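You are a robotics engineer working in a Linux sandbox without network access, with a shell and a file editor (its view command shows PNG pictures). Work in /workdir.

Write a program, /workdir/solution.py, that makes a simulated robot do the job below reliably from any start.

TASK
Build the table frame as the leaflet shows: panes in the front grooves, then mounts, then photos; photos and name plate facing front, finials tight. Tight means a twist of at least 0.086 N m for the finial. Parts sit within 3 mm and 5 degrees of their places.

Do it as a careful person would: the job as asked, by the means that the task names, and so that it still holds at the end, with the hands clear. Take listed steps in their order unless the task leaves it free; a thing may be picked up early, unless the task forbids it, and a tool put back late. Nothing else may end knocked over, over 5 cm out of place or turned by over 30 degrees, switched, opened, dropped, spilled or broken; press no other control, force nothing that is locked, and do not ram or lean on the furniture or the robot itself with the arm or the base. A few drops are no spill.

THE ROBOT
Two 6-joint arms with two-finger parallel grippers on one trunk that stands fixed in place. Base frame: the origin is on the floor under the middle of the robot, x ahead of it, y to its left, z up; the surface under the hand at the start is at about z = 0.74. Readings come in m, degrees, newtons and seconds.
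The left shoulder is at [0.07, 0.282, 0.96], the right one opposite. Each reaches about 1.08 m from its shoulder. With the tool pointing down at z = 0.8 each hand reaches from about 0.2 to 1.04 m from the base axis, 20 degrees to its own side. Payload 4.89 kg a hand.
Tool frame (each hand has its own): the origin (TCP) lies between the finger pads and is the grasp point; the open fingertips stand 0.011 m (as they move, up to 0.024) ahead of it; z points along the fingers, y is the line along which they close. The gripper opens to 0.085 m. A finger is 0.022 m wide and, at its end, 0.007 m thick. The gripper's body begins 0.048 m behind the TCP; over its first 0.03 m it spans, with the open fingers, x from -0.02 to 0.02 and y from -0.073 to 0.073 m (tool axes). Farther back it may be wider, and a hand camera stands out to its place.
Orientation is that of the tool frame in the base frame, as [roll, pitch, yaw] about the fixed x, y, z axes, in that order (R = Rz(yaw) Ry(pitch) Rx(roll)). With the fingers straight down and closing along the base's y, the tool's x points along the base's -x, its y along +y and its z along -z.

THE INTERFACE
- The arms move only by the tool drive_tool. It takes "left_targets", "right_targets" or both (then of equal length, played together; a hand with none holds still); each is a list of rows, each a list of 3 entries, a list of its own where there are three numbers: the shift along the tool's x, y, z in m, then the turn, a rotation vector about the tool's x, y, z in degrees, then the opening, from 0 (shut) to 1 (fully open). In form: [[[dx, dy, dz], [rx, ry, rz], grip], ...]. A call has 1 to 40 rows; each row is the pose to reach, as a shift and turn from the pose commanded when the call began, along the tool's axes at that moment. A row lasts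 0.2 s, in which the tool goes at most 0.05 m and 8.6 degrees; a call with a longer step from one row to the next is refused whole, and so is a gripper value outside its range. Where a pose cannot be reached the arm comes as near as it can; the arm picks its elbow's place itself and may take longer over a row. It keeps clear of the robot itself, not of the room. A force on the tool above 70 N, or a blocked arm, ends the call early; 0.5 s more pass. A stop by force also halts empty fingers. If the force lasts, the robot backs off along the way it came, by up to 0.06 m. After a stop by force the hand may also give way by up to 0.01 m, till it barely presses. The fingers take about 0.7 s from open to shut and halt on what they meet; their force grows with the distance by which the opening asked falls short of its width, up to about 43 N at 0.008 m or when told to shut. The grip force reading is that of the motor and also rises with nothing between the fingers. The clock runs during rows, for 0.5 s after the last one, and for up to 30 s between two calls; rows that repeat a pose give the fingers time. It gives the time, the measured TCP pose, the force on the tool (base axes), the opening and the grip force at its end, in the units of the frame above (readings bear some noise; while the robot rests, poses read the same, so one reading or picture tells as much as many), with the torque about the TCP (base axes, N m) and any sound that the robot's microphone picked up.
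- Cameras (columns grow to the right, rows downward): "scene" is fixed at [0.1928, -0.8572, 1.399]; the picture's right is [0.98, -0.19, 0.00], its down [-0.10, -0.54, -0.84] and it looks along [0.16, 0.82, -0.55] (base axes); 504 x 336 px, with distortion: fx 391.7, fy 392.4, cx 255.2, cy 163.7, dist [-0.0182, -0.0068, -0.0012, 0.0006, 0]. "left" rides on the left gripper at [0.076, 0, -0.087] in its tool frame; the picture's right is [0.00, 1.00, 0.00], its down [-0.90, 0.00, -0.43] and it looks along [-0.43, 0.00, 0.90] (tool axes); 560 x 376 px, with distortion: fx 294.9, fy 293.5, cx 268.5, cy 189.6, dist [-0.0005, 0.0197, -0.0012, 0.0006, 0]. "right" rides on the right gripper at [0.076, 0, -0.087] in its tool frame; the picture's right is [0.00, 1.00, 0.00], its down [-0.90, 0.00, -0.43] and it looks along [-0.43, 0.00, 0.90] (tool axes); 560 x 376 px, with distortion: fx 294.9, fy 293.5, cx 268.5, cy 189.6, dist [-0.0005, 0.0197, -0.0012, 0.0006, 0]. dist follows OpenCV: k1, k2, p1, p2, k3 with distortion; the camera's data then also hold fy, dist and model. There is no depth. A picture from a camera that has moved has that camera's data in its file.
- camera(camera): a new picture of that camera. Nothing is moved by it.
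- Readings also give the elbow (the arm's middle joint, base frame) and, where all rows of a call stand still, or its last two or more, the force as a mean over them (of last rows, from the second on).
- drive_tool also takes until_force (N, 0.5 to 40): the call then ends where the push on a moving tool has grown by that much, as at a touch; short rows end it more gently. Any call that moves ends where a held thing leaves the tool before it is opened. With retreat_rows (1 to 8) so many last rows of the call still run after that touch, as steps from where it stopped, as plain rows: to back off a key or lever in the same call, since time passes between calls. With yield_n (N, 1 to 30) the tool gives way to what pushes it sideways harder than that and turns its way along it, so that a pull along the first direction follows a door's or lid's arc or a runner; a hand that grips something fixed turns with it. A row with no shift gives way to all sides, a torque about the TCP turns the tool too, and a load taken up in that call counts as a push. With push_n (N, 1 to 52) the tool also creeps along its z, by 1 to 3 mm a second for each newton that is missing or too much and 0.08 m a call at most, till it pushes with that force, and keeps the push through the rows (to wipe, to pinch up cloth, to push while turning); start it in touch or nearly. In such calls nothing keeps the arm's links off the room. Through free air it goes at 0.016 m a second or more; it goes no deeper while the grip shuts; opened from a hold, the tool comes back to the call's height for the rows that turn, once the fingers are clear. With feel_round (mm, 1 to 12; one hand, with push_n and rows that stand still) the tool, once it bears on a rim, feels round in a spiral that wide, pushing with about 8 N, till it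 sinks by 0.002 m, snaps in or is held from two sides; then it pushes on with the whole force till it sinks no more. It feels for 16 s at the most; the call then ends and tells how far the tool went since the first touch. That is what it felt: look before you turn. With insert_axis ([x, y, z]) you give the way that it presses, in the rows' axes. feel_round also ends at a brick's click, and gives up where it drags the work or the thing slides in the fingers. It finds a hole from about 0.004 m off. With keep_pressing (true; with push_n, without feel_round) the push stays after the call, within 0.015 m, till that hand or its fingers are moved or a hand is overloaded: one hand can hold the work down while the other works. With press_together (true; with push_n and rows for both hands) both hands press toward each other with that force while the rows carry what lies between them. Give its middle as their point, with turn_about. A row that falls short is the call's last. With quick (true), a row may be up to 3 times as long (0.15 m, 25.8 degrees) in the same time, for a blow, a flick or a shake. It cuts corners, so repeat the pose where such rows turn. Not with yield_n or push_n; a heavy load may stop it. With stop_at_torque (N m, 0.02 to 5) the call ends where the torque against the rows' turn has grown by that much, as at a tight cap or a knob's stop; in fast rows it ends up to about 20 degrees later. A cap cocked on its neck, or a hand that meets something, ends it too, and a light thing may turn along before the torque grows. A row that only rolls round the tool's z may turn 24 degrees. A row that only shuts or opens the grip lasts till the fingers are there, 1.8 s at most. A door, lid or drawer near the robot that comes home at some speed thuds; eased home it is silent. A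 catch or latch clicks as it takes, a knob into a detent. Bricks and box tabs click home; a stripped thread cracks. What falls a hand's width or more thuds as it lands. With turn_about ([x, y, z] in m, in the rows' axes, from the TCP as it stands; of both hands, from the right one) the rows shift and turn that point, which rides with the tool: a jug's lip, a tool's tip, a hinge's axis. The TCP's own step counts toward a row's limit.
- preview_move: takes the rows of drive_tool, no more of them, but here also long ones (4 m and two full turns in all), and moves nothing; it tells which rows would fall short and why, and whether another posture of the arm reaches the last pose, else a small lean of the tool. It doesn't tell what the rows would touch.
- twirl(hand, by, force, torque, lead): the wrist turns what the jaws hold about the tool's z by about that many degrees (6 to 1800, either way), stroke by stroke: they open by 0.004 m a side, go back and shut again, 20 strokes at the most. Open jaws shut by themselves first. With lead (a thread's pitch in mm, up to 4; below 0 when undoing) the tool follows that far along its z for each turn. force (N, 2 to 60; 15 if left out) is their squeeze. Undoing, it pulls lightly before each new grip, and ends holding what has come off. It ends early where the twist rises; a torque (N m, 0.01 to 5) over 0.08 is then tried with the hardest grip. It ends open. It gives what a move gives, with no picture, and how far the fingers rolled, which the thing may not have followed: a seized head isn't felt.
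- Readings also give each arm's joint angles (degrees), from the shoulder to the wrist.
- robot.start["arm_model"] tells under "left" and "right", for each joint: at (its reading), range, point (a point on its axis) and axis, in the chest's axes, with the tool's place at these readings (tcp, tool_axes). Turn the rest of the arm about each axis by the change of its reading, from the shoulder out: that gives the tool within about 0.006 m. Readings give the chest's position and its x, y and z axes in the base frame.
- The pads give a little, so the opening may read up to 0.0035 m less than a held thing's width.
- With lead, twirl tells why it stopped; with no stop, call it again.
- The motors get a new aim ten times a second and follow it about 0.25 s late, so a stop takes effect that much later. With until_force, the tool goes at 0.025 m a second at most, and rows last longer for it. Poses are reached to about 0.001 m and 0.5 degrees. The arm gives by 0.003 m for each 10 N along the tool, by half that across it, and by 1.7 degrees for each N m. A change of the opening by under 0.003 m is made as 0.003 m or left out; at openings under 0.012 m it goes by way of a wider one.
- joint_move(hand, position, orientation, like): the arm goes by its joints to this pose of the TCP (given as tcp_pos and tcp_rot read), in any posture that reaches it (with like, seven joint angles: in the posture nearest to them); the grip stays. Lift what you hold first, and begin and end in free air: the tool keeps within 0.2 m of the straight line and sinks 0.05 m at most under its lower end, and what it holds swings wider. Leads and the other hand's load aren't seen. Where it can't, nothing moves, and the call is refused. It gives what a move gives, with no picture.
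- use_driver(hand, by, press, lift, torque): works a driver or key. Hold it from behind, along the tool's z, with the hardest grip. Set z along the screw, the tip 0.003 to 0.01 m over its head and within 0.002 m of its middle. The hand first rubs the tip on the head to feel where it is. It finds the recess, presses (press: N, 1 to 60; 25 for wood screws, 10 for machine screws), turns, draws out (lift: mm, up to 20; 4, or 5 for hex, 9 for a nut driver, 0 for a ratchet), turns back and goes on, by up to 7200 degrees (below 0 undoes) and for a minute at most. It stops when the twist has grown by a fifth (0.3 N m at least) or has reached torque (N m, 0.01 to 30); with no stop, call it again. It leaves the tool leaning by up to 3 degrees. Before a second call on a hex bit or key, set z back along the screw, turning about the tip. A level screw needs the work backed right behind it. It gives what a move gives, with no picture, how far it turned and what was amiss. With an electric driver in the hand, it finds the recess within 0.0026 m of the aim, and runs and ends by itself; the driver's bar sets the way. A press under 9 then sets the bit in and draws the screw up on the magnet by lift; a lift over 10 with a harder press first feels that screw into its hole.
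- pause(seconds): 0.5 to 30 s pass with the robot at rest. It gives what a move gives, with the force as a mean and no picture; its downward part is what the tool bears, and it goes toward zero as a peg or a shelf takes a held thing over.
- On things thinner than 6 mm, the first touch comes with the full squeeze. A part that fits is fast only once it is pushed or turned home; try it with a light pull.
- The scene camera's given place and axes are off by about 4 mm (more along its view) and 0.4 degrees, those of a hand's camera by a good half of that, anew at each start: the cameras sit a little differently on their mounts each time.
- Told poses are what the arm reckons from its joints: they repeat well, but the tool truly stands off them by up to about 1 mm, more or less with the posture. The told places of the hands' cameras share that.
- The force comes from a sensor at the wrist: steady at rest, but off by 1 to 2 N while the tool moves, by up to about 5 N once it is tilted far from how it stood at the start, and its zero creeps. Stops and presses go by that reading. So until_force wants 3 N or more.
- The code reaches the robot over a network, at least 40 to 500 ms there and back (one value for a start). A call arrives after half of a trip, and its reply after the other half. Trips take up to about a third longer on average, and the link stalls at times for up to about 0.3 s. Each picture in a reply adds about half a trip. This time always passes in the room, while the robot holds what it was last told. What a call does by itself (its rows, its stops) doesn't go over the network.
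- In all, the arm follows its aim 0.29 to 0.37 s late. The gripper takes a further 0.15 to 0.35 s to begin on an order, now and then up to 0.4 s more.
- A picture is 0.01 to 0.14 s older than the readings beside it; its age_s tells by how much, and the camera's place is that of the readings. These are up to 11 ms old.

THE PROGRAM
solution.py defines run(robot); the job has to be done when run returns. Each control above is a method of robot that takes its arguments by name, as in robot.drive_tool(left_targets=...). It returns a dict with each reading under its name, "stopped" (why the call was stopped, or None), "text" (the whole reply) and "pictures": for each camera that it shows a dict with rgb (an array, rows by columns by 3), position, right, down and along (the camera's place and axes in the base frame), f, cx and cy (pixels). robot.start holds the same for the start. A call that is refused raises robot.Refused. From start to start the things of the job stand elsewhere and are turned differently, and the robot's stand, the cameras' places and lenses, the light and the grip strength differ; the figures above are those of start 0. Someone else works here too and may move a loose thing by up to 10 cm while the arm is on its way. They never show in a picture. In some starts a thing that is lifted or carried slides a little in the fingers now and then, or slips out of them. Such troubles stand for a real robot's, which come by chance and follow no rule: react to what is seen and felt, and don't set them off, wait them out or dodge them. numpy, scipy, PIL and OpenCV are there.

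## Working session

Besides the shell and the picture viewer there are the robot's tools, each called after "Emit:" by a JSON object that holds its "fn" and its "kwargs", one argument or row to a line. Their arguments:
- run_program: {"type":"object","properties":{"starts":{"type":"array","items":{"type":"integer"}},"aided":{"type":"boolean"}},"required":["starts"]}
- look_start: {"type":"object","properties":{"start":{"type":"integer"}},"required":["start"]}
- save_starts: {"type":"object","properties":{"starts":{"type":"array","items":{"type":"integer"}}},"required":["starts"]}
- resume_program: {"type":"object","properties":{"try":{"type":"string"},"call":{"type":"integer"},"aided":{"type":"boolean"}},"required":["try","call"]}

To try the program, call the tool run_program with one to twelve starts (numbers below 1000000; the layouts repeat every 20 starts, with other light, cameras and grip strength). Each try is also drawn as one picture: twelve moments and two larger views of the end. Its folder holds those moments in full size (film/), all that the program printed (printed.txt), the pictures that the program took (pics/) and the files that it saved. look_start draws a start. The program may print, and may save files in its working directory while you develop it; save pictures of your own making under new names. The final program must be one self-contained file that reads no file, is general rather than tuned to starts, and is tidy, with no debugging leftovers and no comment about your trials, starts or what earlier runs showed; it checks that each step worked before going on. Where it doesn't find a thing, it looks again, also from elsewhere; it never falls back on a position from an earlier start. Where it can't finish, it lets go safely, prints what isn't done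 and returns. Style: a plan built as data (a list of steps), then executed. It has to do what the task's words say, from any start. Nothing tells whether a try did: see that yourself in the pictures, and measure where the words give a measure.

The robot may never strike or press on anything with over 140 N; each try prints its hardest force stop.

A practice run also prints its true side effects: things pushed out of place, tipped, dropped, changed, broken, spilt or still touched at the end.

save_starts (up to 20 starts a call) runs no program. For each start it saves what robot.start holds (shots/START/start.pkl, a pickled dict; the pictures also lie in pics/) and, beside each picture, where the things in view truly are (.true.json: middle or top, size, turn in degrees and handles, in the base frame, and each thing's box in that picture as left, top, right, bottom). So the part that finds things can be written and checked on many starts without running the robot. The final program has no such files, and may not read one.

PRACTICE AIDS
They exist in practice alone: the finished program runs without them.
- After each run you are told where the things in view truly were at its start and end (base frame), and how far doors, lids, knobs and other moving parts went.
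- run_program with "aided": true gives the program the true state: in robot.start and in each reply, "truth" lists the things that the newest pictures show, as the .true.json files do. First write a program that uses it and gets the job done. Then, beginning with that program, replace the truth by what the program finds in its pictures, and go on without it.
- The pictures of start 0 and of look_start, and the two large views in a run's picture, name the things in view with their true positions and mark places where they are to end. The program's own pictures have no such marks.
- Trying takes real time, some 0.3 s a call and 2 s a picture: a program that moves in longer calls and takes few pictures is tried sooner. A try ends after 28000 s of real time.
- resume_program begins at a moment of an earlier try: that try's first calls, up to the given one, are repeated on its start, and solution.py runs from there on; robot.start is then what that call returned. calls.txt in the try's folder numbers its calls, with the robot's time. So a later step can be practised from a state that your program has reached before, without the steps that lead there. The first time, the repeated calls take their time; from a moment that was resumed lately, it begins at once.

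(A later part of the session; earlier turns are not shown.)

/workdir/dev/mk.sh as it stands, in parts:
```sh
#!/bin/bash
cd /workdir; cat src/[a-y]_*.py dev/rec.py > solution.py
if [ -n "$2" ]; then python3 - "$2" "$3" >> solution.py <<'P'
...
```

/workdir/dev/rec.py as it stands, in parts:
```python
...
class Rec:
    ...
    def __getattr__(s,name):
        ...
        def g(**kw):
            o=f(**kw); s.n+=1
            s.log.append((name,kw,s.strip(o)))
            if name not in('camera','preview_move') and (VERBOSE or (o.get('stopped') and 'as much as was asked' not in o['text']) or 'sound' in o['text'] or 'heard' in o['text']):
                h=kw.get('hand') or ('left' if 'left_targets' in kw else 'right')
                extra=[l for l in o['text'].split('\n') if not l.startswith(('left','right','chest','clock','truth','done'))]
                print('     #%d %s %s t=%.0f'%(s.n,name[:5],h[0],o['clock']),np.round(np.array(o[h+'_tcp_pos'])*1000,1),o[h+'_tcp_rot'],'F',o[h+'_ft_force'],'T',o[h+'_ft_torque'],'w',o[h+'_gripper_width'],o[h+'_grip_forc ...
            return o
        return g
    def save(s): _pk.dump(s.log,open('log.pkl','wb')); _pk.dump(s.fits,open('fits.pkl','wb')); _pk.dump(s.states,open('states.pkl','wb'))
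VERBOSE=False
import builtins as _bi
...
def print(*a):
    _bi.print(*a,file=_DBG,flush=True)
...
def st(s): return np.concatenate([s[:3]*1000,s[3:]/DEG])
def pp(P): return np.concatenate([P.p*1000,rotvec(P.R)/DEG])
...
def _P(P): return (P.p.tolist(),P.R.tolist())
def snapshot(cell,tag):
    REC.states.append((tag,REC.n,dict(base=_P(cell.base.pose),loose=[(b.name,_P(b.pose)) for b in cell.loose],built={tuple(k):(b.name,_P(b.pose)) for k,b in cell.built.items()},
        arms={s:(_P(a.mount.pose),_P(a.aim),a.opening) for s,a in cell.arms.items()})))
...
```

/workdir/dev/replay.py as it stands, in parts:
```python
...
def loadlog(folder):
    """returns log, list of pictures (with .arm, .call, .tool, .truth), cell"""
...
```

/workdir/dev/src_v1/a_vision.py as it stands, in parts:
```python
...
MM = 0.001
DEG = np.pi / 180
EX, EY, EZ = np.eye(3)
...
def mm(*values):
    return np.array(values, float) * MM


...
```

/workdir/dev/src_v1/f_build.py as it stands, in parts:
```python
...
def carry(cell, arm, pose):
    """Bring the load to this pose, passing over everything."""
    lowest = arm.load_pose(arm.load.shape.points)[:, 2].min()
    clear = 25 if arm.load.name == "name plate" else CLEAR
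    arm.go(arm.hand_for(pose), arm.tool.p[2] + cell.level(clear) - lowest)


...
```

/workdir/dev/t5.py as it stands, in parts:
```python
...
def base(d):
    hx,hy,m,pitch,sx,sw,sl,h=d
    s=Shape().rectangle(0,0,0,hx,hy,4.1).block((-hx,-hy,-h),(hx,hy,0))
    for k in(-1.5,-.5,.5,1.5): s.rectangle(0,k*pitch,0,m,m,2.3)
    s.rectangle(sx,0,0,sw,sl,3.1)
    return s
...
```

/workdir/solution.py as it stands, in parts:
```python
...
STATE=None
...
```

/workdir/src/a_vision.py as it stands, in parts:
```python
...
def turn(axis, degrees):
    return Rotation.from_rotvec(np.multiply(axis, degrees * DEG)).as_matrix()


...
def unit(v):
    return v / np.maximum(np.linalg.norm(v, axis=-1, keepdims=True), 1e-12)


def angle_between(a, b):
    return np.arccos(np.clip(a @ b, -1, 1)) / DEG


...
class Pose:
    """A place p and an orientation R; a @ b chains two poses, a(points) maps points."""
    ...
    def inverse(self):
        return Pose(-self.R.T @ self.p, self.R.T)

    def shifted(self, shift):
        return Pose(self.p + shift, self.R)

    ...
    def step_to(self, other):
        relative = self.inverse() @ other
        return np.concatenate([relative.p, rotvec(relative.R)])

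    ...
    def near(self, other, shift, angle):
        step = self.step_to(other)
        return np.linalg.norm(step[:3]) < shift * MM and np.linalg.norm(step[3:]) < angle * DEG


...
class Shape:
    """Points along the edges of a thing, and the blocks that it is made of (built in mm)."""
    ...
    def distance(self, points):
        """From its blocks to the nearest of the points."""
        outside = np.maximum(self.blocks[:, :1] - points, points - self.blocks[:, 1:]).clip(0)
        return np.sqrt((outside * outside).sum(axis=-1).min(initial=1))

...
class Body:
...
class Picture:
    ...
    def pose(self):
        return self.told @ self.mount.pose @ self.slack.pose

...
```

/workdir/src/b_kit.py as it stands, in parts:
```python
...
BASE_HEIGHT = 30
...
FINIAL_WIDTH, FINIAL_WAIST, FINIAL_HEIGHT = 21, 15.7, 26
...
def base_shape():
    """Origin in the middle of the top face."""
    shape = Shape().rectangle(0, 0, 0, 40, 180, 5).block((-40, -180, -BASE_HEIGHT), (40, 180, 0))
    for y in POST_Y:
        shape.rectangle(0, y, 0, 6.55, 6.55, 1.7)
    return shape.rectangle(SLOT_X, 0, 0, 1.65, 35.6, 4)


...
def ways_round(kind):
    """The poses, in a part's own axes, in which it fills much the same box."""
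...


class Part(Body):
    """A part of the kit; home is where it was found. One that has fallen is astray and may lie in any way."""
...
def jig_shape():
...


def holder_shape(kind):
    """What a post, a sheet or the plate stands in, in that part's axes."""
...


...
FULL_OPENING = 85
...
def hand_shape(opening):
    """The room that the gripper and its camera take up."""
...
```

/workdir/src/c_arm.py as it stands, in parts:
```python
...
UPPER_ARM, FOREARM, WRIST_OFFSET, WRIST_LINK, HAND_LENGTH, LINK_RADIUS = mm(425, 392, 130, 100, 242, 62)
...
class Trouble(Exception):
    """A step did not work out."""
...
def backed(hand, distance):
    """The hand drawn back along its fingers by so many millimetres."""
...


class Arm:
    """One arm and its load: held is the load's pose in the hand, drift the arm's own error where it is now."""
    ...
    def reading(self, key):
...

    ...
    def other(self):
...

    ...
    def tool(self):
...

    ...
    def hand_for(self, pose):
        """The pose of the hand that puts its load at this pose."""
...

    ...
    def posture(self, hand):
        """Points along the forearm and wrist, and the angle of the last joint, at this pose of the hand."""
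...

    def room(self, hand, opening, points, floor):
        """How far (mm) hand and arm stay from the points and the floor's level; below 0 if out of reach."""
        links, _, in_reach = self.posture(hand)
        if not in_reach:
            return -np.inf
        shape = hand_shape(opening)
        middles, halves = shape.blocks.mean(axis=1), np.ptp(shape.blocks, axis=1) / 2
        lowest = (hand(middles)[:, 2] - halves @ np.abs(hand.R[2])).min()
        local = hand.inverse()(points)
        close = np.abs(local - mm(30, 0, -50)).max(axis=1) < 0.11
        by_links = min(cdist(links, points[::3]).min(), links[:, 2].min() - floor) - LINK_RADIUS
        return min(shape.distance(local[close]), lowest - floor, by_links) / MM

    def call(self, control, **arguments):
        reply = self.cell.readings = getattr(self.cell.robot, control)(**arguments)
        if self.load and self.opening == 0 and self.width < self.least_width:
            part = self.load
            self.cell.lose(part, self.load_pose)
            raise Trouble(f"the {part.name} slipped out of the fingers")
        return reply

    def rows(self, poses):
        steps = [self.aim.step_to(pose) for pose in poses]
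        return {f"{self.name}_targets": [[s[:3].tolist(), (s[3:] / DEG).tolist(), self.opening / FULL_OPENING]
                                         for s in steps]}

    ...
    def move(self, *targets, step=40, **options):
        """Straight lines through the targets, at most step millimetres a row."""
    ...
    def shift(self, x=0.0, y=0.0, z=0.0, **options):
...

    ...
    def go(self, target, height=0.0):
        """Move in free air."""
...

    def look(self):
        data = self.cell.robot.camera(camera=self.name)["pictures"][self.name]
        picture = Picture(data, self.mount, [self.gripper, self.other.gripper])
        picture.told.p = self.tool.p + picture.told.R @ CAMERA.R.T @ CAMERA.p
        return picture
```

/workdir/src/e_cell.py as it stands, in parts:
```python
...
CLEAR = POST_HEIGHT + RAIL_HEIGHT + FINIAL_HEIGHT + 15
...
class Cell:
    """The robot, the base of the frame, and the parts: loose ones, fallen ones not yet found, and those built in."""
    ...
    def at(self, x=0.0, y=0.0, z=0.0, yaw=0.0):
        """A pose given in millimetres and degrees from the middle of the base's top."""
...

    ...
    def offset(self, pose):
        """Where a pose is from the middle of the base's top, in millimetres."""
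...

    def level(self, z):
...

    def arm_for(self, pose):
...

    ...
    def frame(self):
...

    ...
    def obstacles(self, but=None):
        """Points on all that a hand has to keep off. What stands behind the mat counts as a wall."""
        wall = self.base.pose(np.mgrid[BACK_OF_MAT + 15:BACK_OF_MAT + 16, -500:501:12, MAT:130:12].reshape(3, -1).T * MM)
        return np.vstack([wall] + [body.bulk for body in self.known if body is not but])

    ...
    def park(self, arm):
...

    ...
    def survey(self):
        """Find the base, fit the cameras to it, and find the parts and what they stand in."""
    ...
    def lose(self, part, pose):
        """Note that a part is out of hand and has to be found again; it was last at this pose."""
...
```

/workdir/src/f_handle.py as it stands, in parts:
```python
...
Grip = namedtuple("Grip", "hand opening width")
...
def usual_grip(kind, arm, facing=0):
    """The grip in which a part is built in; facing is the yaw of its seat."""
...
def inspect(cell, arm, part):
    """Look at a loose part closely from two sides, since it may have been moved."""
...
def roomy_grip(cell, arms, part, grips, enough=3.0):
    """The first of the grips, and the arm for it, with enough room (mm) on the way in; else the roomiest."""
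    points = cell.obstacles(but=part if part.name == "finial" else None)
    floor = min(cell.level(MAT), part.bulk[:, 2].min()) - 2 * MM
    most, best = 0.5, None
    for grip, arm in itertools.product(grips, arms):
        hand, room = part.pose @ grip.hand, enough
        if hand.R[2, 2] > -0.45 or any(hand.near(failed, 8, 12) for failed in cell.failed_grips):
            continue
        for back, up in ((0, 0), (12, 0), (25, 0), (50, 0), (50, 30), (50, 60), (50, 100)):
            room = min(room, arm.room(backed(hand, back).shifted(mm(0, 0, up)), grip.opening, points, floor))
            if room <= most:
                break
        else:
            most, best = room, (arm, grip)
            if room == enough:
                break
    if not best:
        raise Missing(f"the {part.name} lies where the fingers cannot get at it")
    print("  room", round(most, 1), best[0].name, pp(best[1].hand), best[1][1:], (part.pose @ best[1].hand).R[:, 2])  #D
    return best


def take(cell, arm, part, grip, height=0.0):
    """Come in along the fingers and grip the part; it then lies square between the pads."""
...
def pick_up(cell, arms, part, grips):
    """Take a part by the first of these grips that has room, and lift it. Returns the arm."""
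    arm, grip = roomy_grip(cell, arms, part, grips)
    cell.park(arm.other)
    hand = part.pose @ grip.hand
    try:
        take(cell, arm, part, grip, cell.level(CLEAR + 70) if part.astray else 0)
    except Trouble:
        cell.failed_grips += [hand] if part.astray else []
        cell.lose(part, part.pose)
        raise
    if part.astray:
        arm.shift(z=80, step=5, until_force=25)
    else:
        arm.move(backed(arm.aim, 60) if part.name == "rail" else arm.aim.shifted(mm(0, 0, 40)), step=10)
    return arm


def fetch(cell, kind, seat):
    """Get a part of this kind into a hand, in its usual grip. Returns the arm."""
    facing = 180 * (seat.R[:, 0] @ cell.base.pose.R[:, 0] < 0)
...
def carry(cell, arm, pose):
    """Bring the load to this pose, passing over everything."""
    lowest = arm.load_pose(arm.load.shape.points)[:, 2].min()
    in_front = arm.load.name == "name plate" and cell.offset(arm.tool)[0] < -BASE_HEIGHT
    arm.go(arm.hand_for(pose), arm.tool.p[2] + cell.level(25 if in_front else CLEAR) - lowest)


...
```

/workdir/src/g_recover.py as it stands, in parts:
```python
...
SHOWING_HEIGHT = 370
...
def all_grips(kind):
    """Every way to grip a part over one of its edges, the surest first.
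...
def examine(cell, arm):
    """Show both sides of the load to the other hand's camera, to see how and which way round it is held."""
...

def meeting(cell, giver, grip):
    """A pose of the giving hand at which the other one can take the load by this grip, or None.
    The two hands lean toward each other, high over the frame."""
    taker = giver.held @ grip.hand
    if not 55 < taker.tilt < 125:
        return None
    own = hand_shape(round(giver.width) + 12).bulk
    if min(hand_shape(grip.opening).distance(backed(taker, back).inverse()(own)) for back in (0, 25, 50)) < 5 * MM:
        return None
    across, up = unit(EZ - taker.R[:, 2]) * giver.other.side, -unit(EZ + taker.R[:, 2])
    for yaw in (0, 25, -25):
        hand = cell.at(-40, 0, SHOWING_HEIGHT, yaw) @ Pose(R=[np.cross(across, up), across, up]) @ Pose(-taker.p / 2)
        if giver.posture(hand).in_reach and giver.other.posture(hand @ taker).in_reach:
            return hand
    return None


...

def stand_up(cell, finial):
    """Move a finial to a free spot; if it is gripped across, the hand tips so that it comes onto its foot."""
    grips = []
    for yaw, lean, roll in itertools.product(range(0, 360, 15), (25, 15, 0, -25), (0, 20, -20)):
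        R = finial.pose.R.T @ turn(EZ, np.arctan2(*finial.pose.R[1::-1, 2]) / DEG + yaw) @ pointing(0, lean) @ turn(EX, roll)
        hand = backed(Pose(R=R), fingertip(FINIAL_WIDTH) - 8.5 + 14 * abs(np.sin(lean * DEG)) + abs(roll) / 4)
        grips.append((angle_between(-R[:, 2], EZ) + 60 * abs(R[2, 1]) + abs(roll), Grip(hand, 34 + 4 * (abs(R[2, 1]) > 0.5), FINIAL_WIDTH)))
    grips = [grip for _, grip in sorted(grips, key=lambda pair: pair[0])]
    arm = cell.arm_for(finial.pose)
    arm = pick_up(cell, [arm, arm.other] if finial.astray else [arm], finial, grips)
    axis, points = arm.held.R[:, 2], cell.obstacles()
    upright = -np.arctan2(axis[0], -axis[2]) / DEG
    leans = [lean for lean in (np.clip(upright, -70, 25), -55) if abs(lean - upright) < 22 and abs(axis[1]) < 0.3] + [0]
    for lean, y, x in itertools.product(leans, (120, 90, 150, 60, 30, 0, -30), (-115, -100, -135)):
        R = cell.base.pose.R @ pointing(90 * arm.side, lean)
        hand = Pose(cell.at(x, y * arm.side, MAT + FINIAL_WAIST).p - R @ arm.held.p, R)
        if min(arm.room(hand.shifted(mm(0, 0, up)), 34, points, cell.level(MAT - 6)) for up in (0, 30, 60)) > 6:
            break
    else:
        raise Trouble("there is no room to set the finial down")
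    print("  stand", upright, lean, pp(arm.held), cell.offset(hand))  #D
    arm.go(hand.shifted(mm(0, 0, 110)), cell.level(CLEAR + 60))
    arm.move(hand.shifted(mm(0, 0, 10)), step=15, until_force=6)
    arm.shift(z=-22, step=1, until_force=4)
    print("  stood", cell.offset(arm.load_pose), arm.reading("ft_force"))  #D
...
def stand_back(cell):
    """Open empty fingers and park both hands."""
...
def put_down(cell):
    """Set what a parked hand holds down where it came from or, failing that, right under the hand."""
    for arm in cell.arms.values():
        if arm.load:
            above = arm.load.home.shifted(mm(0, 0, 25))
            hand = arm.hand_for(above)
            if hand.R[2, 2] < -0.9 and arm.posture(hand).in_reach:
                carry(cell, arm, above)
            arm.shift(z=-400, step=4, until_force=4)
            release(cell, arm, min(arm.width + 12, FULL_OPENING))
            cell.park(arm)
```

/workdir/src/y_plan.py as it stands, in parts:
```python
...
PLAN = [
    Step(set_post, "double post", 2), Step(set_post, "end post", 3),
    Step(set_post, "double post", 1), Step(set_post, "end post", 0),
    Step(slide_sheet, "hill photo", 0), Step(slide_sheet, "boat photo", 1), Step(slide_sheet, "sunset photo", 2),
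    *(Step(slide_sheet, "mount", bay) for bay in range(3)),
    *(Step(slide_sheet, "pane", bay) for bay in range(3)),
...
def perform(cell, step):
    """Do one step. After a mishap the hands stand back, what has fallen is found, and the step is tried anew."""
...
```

```bash
cd /workdir && python3 - <<'E'
def sub(f,a,b,n=1):
    s=open(f).read(); assert s.count(a)>=1,(f,a); open(f,'w').write(s.replace(a,b) if n==0 else s.replace(a,b,n))
f='src/c_arm.py'
s=open(f).read()
a=s.index("    def room("); b=s.index("    def call(")
s=s[:a]+'''    def room(self, hand, opening, obstacles, floor):
        """How far (mm) hand and arm stay from the obstacles and the floor's level; below 0 if out of reach."""
        shape, (links, _, in_reach) = hand_shape(opening), self.posture(hand)
        middles, halves = shape.blocks.mean(axis=1), np.ptp(shape.blocks, axis=1) / 2
        lowest = min((hand(middles)[:, 2] - halves @ np.abs(hand.R[2])).min(), links[:, 2].min() - LINK_RADIUS)
        if lowest < floor or not in_reach:
            return -1.0
        close = obstacles.data[obstacles.query_ball_point(hand(mm(20, 0, -55)), 0.125)]
        by_links = obstacles.query(links, distance_upper_bound=0.1)[0].min() - LINK_RADIUS
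        return min(shape.distance(hand.inverse()(close)), lowest - floor, by_links) / MM

'''+s[b:]
open(f,'w').write(s)
sub('src/e_cell.py',"return np.vstack([wall] + [body.bulk for body in self.known if body is not but])","return cKDTree(np.vstack([wall] + [body.bulk for body in self.known if body is not but]))")
f='src/f_handle.py'
sub(f,"    points = cell.obstacles(but=part if","    obstacles = cell.obstacles(but=part if")
sub(f,"grip.opening, points, floor)","grip.opening, obstacles, floor)")
sub(f,'''    if part.astray:
        return regrip(cell, pick_up(cell, [arm, arm.other], part, all_grips(kind)), facing)
    inspect(cell, arm, part)
    grips = [usual_grip(kind, arm, facing)]
    if kind == "rail":
        grips = [grips[0]._replace(hand=Pose(mm(0, y, 25 * np.sin(lean * DEG)), turn(EY, -lean)) @ grips[0].hand)
                 for lean in (0, 4, 8, 12) for y in (0, 15, -15)]
    return pick_up(cell, [arm], part, grips)
''','''    if not part.astray:
        inspect(cell, arm, part)
        usual = usual_grip(kind, arm, facing)
        shifts = [Pose(mm(0, y, 25 * np.sin(lean * DEG)), turn(EY, -lean)) for lean in (0, 4, 8, 12) for y in (0, 15, -15)]
        grips = [usual._replace(hand=shift @ usual.hand) for shift in shifts] if kind == "rail" else [usual]
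        with contextlib.suppress(Missing):
            return pick_up(cell, [arm], part, grips)
    part.astray = True
    return regrip(cell, pick_up(cell, [arm, arm.other], part, all_grips(kind)), facing)
''')
sub(f,'''    in_front = arm.load.name == "name plate" and cell.offset(arm.tool)[0] < -BASE_HEIGHT
    arm.go(arm.hand_for(pose), arm.tool.p[2] + cell.level(25 if in_front else CLEAR) - lowest)''','''    clear = 25 if arm.load.name == "name plate" else CLEAR
    arm.go(arm.hand_for(pose), arm.tool.p[2] + cell.level(clear) - lowest)''')
sub(f,'''        arm.shift(z=80, step=5, until_force=25)
''','''        arm.look(); cell.robot.camera(camera="scene"); print("  gripped", REC.n)  #D
        arm.shift(z=80, step=5, until_force=25)
        arm.look(); print("  lifted", REC.n, arm.width, arm.reading("ft_force"), st(hand.step_to(arm.tool)))  #D
''')
f='src/g_recover.py'
s=open(f).read()
a=s.index("def meeting("); b=s.index("def stand_up(")
s=s[:a]+'''def meeting(cell, giver, has, wanted):
    """A pose of the giving hand, which has the part in one grip, at which the other can take it by the wanted one.
    The two hands lean toward each other, high over the frame. None if the grips do not go together."""
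    taker = has.hand.inverse() @ wanted.hand
    if not 55 < taker.tilt < 125:
        return None
    own = hand_shape(round(has.width) + 12).bulk
    if min(hand_shape(wanted.opening).distance(backed(taker, back).inverse()(own)) for back in (0, 25, 50)) < 5 * MM:
        return None
    across, up = unit(EZ - taker.R[:, 2]) * giver.other.side, -unit(EZ + taker.R[:, 2])
    for yaw in (0, 25, -25):
        hand = cell.at(-40, 0, SHOWING_HEIGHT, yaw) @ Pose(R=[np.cross(across, up), across, up]) @ Pose(-taker.p / 2)
        if giver.posture(hand).in_reach and giver.other.posture(hand @ taker).in_reach:
            return hand
    return None


def hand_over(cell, giver, grips):
    """Pass the load to the other hand, by the first of these grips that the giving hand leaves free."""
    taker, part, has = giver.other, giver.load, Grip(giver.held.inverse(), 0, giver.width)
    for grip in grips:
        hand = meeting(cell, giver, has, grip)
        if hand:
            break
    else:
        raise Trouble(f"the {part.name} cannot be passed to the other hand")
    print("  hand over", pp(grip.hand), grip[1:], pp(hand))  #D
    giver.go(hand)
    part.pose, taker.opening = giver.load_pose, grip.opening
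    taker.go(backed(part.pose @ grip.hand, 130))
    taker.move(backed(part.pose @ grip.hand, 50))
    take(cell, taker, part, grip)
    taker.look(); cell.robot.camera(camera="scene")  #D
    giver.load = None
    giver.grip(min(giver.width + 12, FULL_OPENING))
    giver.move(backed(giver.aim, 130), step=15)
    cell.park(giver)
    return taker


def regrip(cell, arm, facing):
    """Pass the load from hand to hand till one of them has it in its usual grip. Returns that arm."""
    kind = arm.load.name
    alike = ways_round(kind)[:{"mount": 4, "pane": 4, "rail": 4, "double post": 2}.get(kind, 1)]
    examine(cell, arm)
    for _ in range(4):
        own, others = (usual_grip(kind, hand, facing) for hand in (arm, arm.other))
        for way in alike:
            if (arm.held @ way).inverse().near(own.hand, 22 if kind == "rail" else 9, 13):
                arm.held, arm.load.astray = arm.held @ way, False
                return arm
        direct = [others._replace(hand=way @ others.hand) for way in alike]
        roundabout = (grip for grip in all_grips(kind) if meeting(cell, arm.other, grip, own))
        arm = hand_over(cell, arm, itertools.chain(direct, roundabout))
    raise Trouble(f"the {kind} cannot be turned the right way")


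'''+s[b:]
s=s.replace("grips.append((angle_between(-R[:, 2], EZ) + 60 * abs(R[2, 1]) + abs(roll), Grip(hand, 34 + 4 * (abs(R[2, 1]) > 0.5), FINIAL_WIDTH)))",
"cost = angle_between(-R[:, 2], EZ) + 60 * abs(R[2, 1]) + 60 * (R[2, 0] < -0.45) + abs(roll)\n        grips.append((cost, Grip(hand, 38 if abs(R[2, 1]) > 0.5 else 34, FINIAL_WIDTH)))")
s=s.replace("axis, points = arm.held.R[:, 2]","axis, obstacles = arm.held.R[:, 2]").replace("34, points, cell.level","34, obstacles, cell.level")
s=s.replace('''            above = arm.load.home.shifted(mm(0, 0, 25))
            hand = arm.hand_for(above)
            if hand.R[2, 2] < -0.9 and arm.posture(hand).in_reach:
                carry(cell, arm, above)
''','''            above = arm.hand_for(arm.load.home).shifted(mm(0, 0, CLEAR + BASE_HEIGHT))
            if above.R[2, 2] < -0.9 and arm.posture(above).in_reach:
                arm.go(above)
''')
open(f,'w').write(s)
f='dev/rec.py'
s=open(f).read()
a=s.index("def snapshot")
s=s[:a]+'''def _B(b): return (b.name,_P(b.pose),_P(b.home),b.astray)
def _U(t):
    b=Part(t[0],Pose(*t[1])); b.home=Pose(*t[2]); b.astray=t[3]; return b
def snapshot(cell,tag):
    REC.states.append((tag,REC.n,dict(base=_P(cell.base.pose),loose=[_B(b) for b in cell.loose],fallen=[_B(b) for b in cell.fallen],built={tuple(k):_B(b) for k,b in cell.built.items()},
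        fixtures=[(b.shape.blocks.tolist(),_P(b.pose)) for b in cell.fixtures],
        arms={s:(_P(a.mount.pose),_P(a.aim),a.opening,a.load and (_B(a.load),_P(a.held),a.least_width)) for s,a in cell.arms.items()})))
    REC.save()
def restore(cell,d):
    cell.base=Body('base',base_shape(),Pose(*d['base'])); cell.loose=[_U(t) for t in d['loose']]; cell.fallen=[_U(t) for t in d['fallen']]; cell.built={k:_U(t) for k,t in d['built'].items()}
    cell.fixtures=[]
    for blocks,P in d['fixtures']:
        sh=Shape(); sh.blocks=np.array(blocks); cell.fixtures.append(Body('fixture',sh,Pose(*P)))
    for s,(m,aim,o,load) in d['arms'].items():
        a=cell.arms[s]; a.mount.pose=Pose(*m); a.aim=Pose(*aim); a.opening=o
        if load: a.load=_U(load[0]); a.held=Pose(*load[1]); a.least_width=load[2]
_seek=Cell.seek
def _seek2(self,part,guesses=()):
    snapshot(self,'seek%d'%REC.n); return _seek(self,part,guesses)
Cell.seek=_seek2
'''
s=s.replace("    def save(s): _pk","    def save(s):\n        _pk")
s=s.replace("'F',o[h+'_ft_force'],'T',o[h+'_ft_torque'],'w',o[h+'_gripper_width'],o[h+'_grip_force'],' | '.join(extra)[:400])","'F',o[h+'_ft_force'],'w',o[h+'_gripper_width'],' | '.join(l for l in extra if not l.startswith(('hardest press','stops so far','strokes'))).replace('; the commanded pose is now the measured one','')[:300])")
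open(f,'w').write(s)
E
cat > dev/e9.py <<'E'
import traceback
_call=Arm.call
FUSE=[None]
def _call2(self,control,**kw):
    key=self.name+'_targets'
    if FUSE[0] is not None and self.load and self.opening==0 and key in kw:
        rows=kw[key]
        if FUSE[0]<len(rows):
            k=int(FUSE[0]); FUSE[0]=None
            rows=[r if i<k else [r[0],r[1],min(1,(self.width+7)/85)] for i,r in enumerate(rows[:k+4])]
            rows+=[rows[-1]]*2
            self.cell.readings=self.cell.robot.drive_tool(**{key:rows})
            print('  DROP',self.load.name,self.cell.offset(self.load_pose))
            self.aim=self.tool; self.cell.lose(self.load,self.load_pose); raise Trouble('dropped')
        FUSE[0]-=len(rows)
    return _call(self,control,**kw)
Arm.call=_call2
def run(robot):
    r=Rec(robot); cell=Cell(r); rng=np.random.default_rng(int(robot.start['pictures']['left']['f']*100)+SEED)
    try:
        if STATE: restore(cell,STATE)
        else: cell.survey(); snapshot(cell,'survey')
        for i,step in enumerate(PLAN):
            if (step.kind,step.place) in cell.built or i in SKIP: continue
            FUSE[0]=int(rng.integers(2,16) if rng.random()<0.85 else rng.integers(14,26)) if rng.random()<RATE(i) and not cell.fallen else None
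            print('STEP',i,step.kind,step.place,FUSE,r.n)
            try:
                part,seat=perform(cell,step)
                part.pose=Pose([*part.pose.p[:2],seat.p[2]],seat.R); cell.built[step.kind,step.place]=part; cell.failed_grips.clear()
            except Missing as e:
                print('  GAVE UP',e); FUSE[0]=None
                if i<4: break
                stand_back(cell); put_down(cell); cell.fallen.clear()
                for p in cell.loose:
                    if p.astray and p.name!='finial': cell.fixtures.append(p)
                cell.loose=[p for p in cell.loose if not p.astray]
                for p in cell.fixtures:
                    if not len(p.shape.blocks): p.shape.blocks=np.zeros((1,2,3))
            snapshot(cell,i)
        stand_back(cell)
    except Exception: print(traceback.format_exc())
    finally: r.save()
E
cat > dev/t26.py <<'E'
from replay import *
# offline check of grips / hand-over logic
class REC: n=0
log,pics,c0=loadlog('012_start3')
S=pickle.load(open('/workdir/runs/012_start3/states.pkl','rb'))
class R: start=log[0][2]
cell=Cell(R); d=S[3][2] if len(S)>3 else S[-1][2]; d=[s for s in S if s[0]==3][0][2]
cell.base=Body('base',base_shape(),Pose(*d['base'])); cell.loose=[Part(n,Pose(*p)) for n,p in d['loose']]; cell.built={k:Part(n,Pose(*p)) for k,(n,p) in d['built'].items()}
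cell.fixtures=[Body('jig',jig_shape(),cell.base.pose)]+[Body('holder',holder_shape(n),Pose(*p)) for n,p in S[0][2]['loose']]
def test(kind,pose,remove):
    old=cell.loose; part=Part(kind,pose); cell.loose=[p for p in old if p.name not in remove]+[part]
    t=time.time(); g=all_grips(kind); print(kind,len(g),'%.1f'%(time.time()-t),end=' ')
    try:
        arm=cell.arm_for(pose); arm,grip=roomy_grip(cell,[arm,arm.other],part,g); print('   t %.1f'%(time.time()-t))
        alike = ways_round(kind)[:{"mount": 4, "pane": 4, "rail": 4, "double post": 2}.get(kind, 1)]
        for _ in range(4):
            own,others=(usual_grip(kind,h,0) for h in(arm,arm.other))
            if any((grip.hand.inverse()@w).inverse().near(own.hand,22 if kind=='rail' else 9,13) for w in alike): print('    usual'); break
            direct=[others._replace(hand=w@others.hand) for w in alike]
            rb=(g_ for g_ in all_grips(kind) if meeting(cell,arm.other,g_,own))
            for g2 in itertools.chain(direct,rb):
                h=meeting(cell,arm,grip,g2)
                if h: break
            else: print('    NO MEETING'); break
            print('    pass',pp(g2.hand),g2[1:],'twists',round(arm.posture(h).twist),round(arm.other.posture(h@grip.hand.inverse()@g2.hand).twist),'%.1f'%(time.time()-t)); arm,grip=arm.other,g2
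    except Missing as e: print(e,'%.1f'%(time.time()-t))
    cell.loose=old
test('hill photo',cell.at(-110,-372,-10.5)@Pose(R=turn(EY,90)),['hill photo'])
test('hill photo',cell.at(-45,-372,-10.5)@Pose(R=turn(EY,66)),['hill photo'])
test('pane',cell.at(-100,365,-10.5,20)@Pose(R=turn(EY,90)),['pane'])
test('mount',cell.at(20,300,-28.5,10)@Pose(R=turn(EY,90)),['pane','mount'])
test('end post',cell.at(-100,60,-20,80)@Pose(R=turn(EX,90))@Pose(R=turn(EX,0)),[])
test('end post',cell.at(-100,200,-20,10)@Pose(R=turn(EX,90)),[])
test('double post',cell.at(-100,200,-18.8,100)@Pose(R=turn(EY,90)),[])
test('rail',cell.at(-110,0,-17,5)@Pose(R=turn(EY,90)),[])
test('name plate',cell.at(-130,0,-29,5)@Pose(R=turn(EY,90)),[])
test('name plate',cell.at(-130,0,-29,5)@Pose(R=turn(EY,-90)),[])
E
cd dev; python3 t26.py
```

```text
hill photo 13440 0.7   room 3.0 right [ -14.18  -51.63   23.5  -100.84  -41.77 -100.84] (26, np.float64(2.6)) [ 0.    0.71 -0.71]
   t 1.2
    pass [  0.     0.   128.01 127.28 127.28   0.  ] (20, 2.6) twists -93 -21 1.2
    usual
hill photo 13440 0.0   room 3.0 right [-10.11 -49.89  63.5  -94.15 -49.01 -94.15] (25, np.float64(2.6)) [ 0.23  0.82 -0.52]
   t 0.0
    pass [  0.     0.   128.01 127.28 127.28   0.  ] (20, 2.6) twists -96 -29 0.0
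    usual
pane 13440 0.7   room 3.0 left [-14.18  51.63  63.5   35.18  84.92 -35.18] (26, np.float64(2.6)) [ 0.24 -0.66 -0.71]
   t 0.8
    pass [   0.      0.    135.01  127.28 -127.28   -0.  ] (20, 2.6) twists -66 39 0.8
    usual
mount 13440 0.7 the mount lies where the fingers cannot get at it 1.6
end post 2880 0.2   room 3.0 left [  0.    16.85  24.    69.28  69.28 -69.28] (34, np.float64(22.4)) [-0.  0. -1.]
   t 0.2
    pass [   0.      0.    120.    127.28 -127.28   -0.  ] (38, 22.4) twists -65 84 0.2
    usual
end post 2880 0.0   room 3.0 left [  0.    16.85  24.    69.28  69.28 -69.28] (34, np.float64(22.4)) [-0.  0. -1.]
   t 0.0
    pass [   0.      0.    120.    127.28 -127.28   -0.  ] (38, 22.4) twists -65 84 0.0
    usual
double post 2880 0.1   room 3.0 left [-18.16   0.    24.     0.    90.     0.  ] (32, np.float64(20.0)) [-0.  0. -1.]
   t 0.2
    pass [   0.      0.    120.    127.28 -127.28   -0.  ] (38, 22.4) twists -65 -6 0.2
    usual
rail 5160 0.3   room 3.0 right [-20.14   0.     6.    69.28  69.28  69.28] (24, np.float64(12.0)) [-0.  0. -1.]
   t 0.3
    pass [   0.   -174.63    6.    -69.28  -69.28  -69.28] (38, np.float64(26.0)) twists 90 20 0.3
    pass [   0.      0.     26.63  127.28 -127.28   -0.  ] (36, 26) twists 110 -90 0.3
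    usual
name plate 7140 0.4   room 2.7 left [-22.62  20.    15.    69.28  69.28  69.28] (42, np.float64(30.0)) [-0.  0. -1.]
   t 0.9
    pass [ -5.65 -30.98  -1.98 -50.54 -20.36 -91.83] (20, np.float64(2.0)) twists -15 166 5.4
    pass [ -6.24   0.    31.45   0.   158.     0.  ] (85, 70) twists -134 70 5.4
    usual
name plate 7140 0.0   room 2.7 left [ 22.62  20.    15.    69.28 -69.28 -69.28] (42, np.float64(30.0)) [-0.  0. -1.]
   t 0.5
    pass [ -6.24   0.    31.45   0.   158.     0.  ] (85, 70) twists -150 84 0.5
    usual
```

```bash
cd /workdir; ls; ls src dev runs; wc -l src/*.py; cat dev/mk.sh; cat dev/rec.py; cat dev/e9.py
```

```text
dev
pics
runs
shots
solution.py
src
start0
v
dev:
bundle.py
drop.py
e1.py
e2.py
e3.py
e4.py
e5.py
e6.py
e7.py
e8.py
e9.py
geo.py
mk.sh
rec.py
replay.py
show.py
src_v1
t1.py
t10.py
t11.py
t12.py
t13.py
t14.py
t15.py
t16.py
t17.py
t18.py
t19.py
t2.py
t20.py
t21.py
t22.py
t23.py
t24.py
t25.py
t26.py
t3.py
t4.py
t5.py
t6.py
t7.py
t8.py
t9.py
view.py
vt.py
xlib.py

runs:
002_start0
003_start0
004_start0
005_start0
005_start11
005_start2
005_start4
006_start0
007_start0
008_start0
008_start1
008_start11
008_start4
009_start4
010_start4
011_start0
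011_start4
011_start5
011_start7
011_start9
012_start2
012_start3
012_start6
012_start8

src:
a_vision.py
b_kit.py
c_arm.py
d_find.py
e_cell.py
f_handle.py
g_recover.py
h_steps.py
y_plan.py
  441 src/a_vision.py
  162 src/b_kit.py
  165 src/c_arm.py
  271 src/d_find.py
  198 src/e_cell.py
  246 src/f_handle.py
  157 src/g_recover.py
  116 src/h_steps.py
   50 src/y_plan.py
 1806 total
#!/bin/bash
cd /workdir; cat src/[a-y]_*.py dev/rec.py > solution.py
if [ -n "$2" ]; then python3 - "$2" "$3" >> solution.py <<'P'
import sys,pickle,glob
S=pickle.load(open(glob.glob('/workdir/runs/%s*'%sys.argv[1])[0]+'/states.pkl','rb'))
t,n,d=[s for s in S if str(s[0])==sys.argv[2]][0]
print('STATE=',repr(d)); print('TAG=',repr(t)); print('resume at call',n,file=sys.stderr)
P
else echo "STATE=None" >> solution.py; fi
cat dev/$1.py >> solution.py


import pickle as _pk, time as _tm, base64 as _b64
class Rec:
    def __init__(s, r):
        global REC
        REC=s; s.r=r; s.start=r.start; s.Refused=r.Refused; s.log=[('start',{},s.strip(r.start))]; s.t0=_tm.time(); s.n=0; s.fits=[]; s.states=[]
    def strip(s,o):
        o=dict(o); o['pictures']={c:{k:v for k,v in p.items() if k!='rgb'} for c,p in o.get('pictures',{}).items()}; return o
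    def __getattr__(s,name):
        f=getattr(s.r,name)
        def g(**kw):
            o=f(**kw); s.n+=1
            s.log.append((name,kw,s.strip(o)))
            if name not in('camera','preview_move') and (VERBOSE or (o.get('stopped') and 'as much as was asked' not in o['text']) or 'sound' in o['text'] or 'heard' in o['text']):
                h=kw.get('hand') or ('left' if 'left_targets' in kw else 'right')
                extra=[l for l in o['text'].split('\n') if not l.startswith(('left','right','chest','clock','truth','done'))]
                print('     #%d %s %s t=%.0f'%(s.n,name[:5],h[0],o['clock']),np.round(np.array(o[h+'_tcp_pos'])*1000,1),o[h+'_tcp_rot'],'F',o[h+'_ft_force'],'w',o[h+'_gripper_width'],' | '.join(l for l in extra if not l.startswith(('hardest press','stops so far','strokes'))).replace('; the commanded pose is now the measured one','')[:300])
            return o
        return g
    def save(s):
        _pk.dump(s.log,open('log.pkl','wb')); _pk.dump(s.fits,open('fits.pkl','wb')); _pk.dump(s.states,open('states.pkl','wb'))
VERBOSE=False
import builtins as _bi
_DBG=open('dbg.txt','w')
def print(*a):
    _bi.print(*a,file=_DBG,flush=True)
np.set_printoptions(precision=2, suppress=True, linewidth=200)
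np.set_printoptions(legacy='1.25') if np.__version__[0]=='2' else 0
def st(s): return np.concatenate([s[:3]*1000,s[3:]/DEG])
def pp(P): return np.concatenate([P.p*1000,rotvec(P.R)/DEG])
_look=Arm.look
def _look2(self):
    p=_look(self); p.call=REC.n; return p
Arm.look=_look2
_fit=fit
def fit(pictures,bodies,free,*a,**k):
    r=_fit(pictures,bodies,free,*a,**k)
    REC.fits.append((REC.n,[(p.call,p.pose.p,p.pose.R) for p in pictures if p.told.p[2]<5],[(b.name,b.pose.p,b.pose.R,r[b]) for b in bodies if b.name!='pads']))
    return r
def _P(P): return (P.p.tolist(),P.R.tolist())
def _B(b): return (b.name,_P(b.pose),_P(b.home),b.astray)
def _U(t):
    b=Part(t[0],Pose(*t[1])); b.home=Pose(*t[2]); b.astray=t[3]; return b
def snapshot(cell,tag):
    REC.states.append((tag,REC.n,dict(base=_P(cell.base.pose),loose=[_B(b) for b in cell.loose],fallen=[_B(b) for b in cell.fallen],built={tuple(k):_B(b) for k,b in cell.built.items()},
        fixtures=[(b.shape.blocks.tolist(),_P(b.pose)) for b in cell.fixtures],
        arms={s:(_P(a.mount.pose),_P(a.aim),a.opening,a.load and (_B(a.load),_P(a.held),a.least_width)) for s,a in cell.arms.items()})))
    REC.save()
def restore(cell,d):
    cell.base=Body('base',base_shape(),Pose(*d['base'])); cell.loose=[_U(t) for t in d['loose']]; cell.fallen=[_U(t) for t in d['fallen']]; cell.built={k:_U(t) for k,t in d['built'].items()}
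    cell.fixtures=[]
    for blocks,P in d['fixtures']:
        sh=Shape(); sh.blocks=np.array(blocks); cell.fixtures.append(Body('fixture',sh,Pose(*P)))
    for s,(m,aim,o,load) in d['arms'].items():
        a=cell.arms[s]; a.mount.pose=Pose(*m); a.aim=Pose(*aim); a.opening=o
        if load: a.load=_U(load[0]); a.held=Pose(*load[1]); a.least_width=load[2]
_seek=Cell.seek
def _seek2(self,part,guesses=()):
    snapshot(self,'seek%d'%REC.n); return _seek(self,part,guesses)
Cell.seek=_seek2
import traceback
_call=Arm.call
FUSE=[None]
def _call2(self,control,**kw):
    key=self.name+'_targets'
    if FUSE[0] is not None and self.load and self.opening==0 and key in kw:
        rows=kw[key]
        if FUSE[0]<len(rows):
            k=int(FUSE[0]); FUSE[0]=None
            rows=[r if i<k else [r[0],r[1],min(1,(self.width+7)/85)] for i,r in enumerate(rows[:k+4])]
            rows+=[rows[-1]]*2
            self.cell.readings=self.cell.robot.drive_tool(**{key:rows})
            print('  DROP',self.load.name,self.cell.offset(self.load_pose))
            self.aim=self.tool; self.cell.lose(self.load,self.load_pose); raise Trouble('dropped')
        FUSE[0]-=len(rows)
    return _call(self,control,**kw)
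Arm.call=_call2
def run(robot):
    r=Rec(robot); cell=Cell(r); rng=np.random.default_rng(int(robot.start['pictures']['left']['f']*100)+SEED)
    try:
        if STATE: restore(cell,STATE)
        else: cell.survey(); snapshot(cell,'survey')
        for i,step in enumerate(PLAN):
            if (step.kind,step.place) in cell.built or i in SKIP: continue
            FUSE[0]=int(rng.integers(2,16) if rng.random()<0.85 else rng.integers(14,26)) if rng.random()<RATE(i) and not cell.fallen else None
            print('STEP',i,step.kind,step.place,FUSE,r.n)
            try:
                part,seat=perform(cell,step)
                part.pose=Pose([*part.pose.p[:2],seat.p[2]],seat.R); cell.built[step.kind,step.place]=part; cell.failed_grips.clear()
            except Missing as e:
                print('  GAVE UP',e); FUSE[0]=None
                if i<4: break
                stand_back(cell); put_down(cell); cell.fallen.clear()
                for p in cell.loose:
                    if p.astray and p.name!='finial': cell.fixtures.append(p)
                cell.loose=[p for p in cell.loose if not p.astray]
                for p in cell.fixtures:
                    if not len(p.shape.blocks): p.shape.blocks=np.zeros((1,2,3))
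            snapshot(cell,i)
        stand_back(cell)
    except Exception: print(traceback.format_exc())
    finally: r.save()
```

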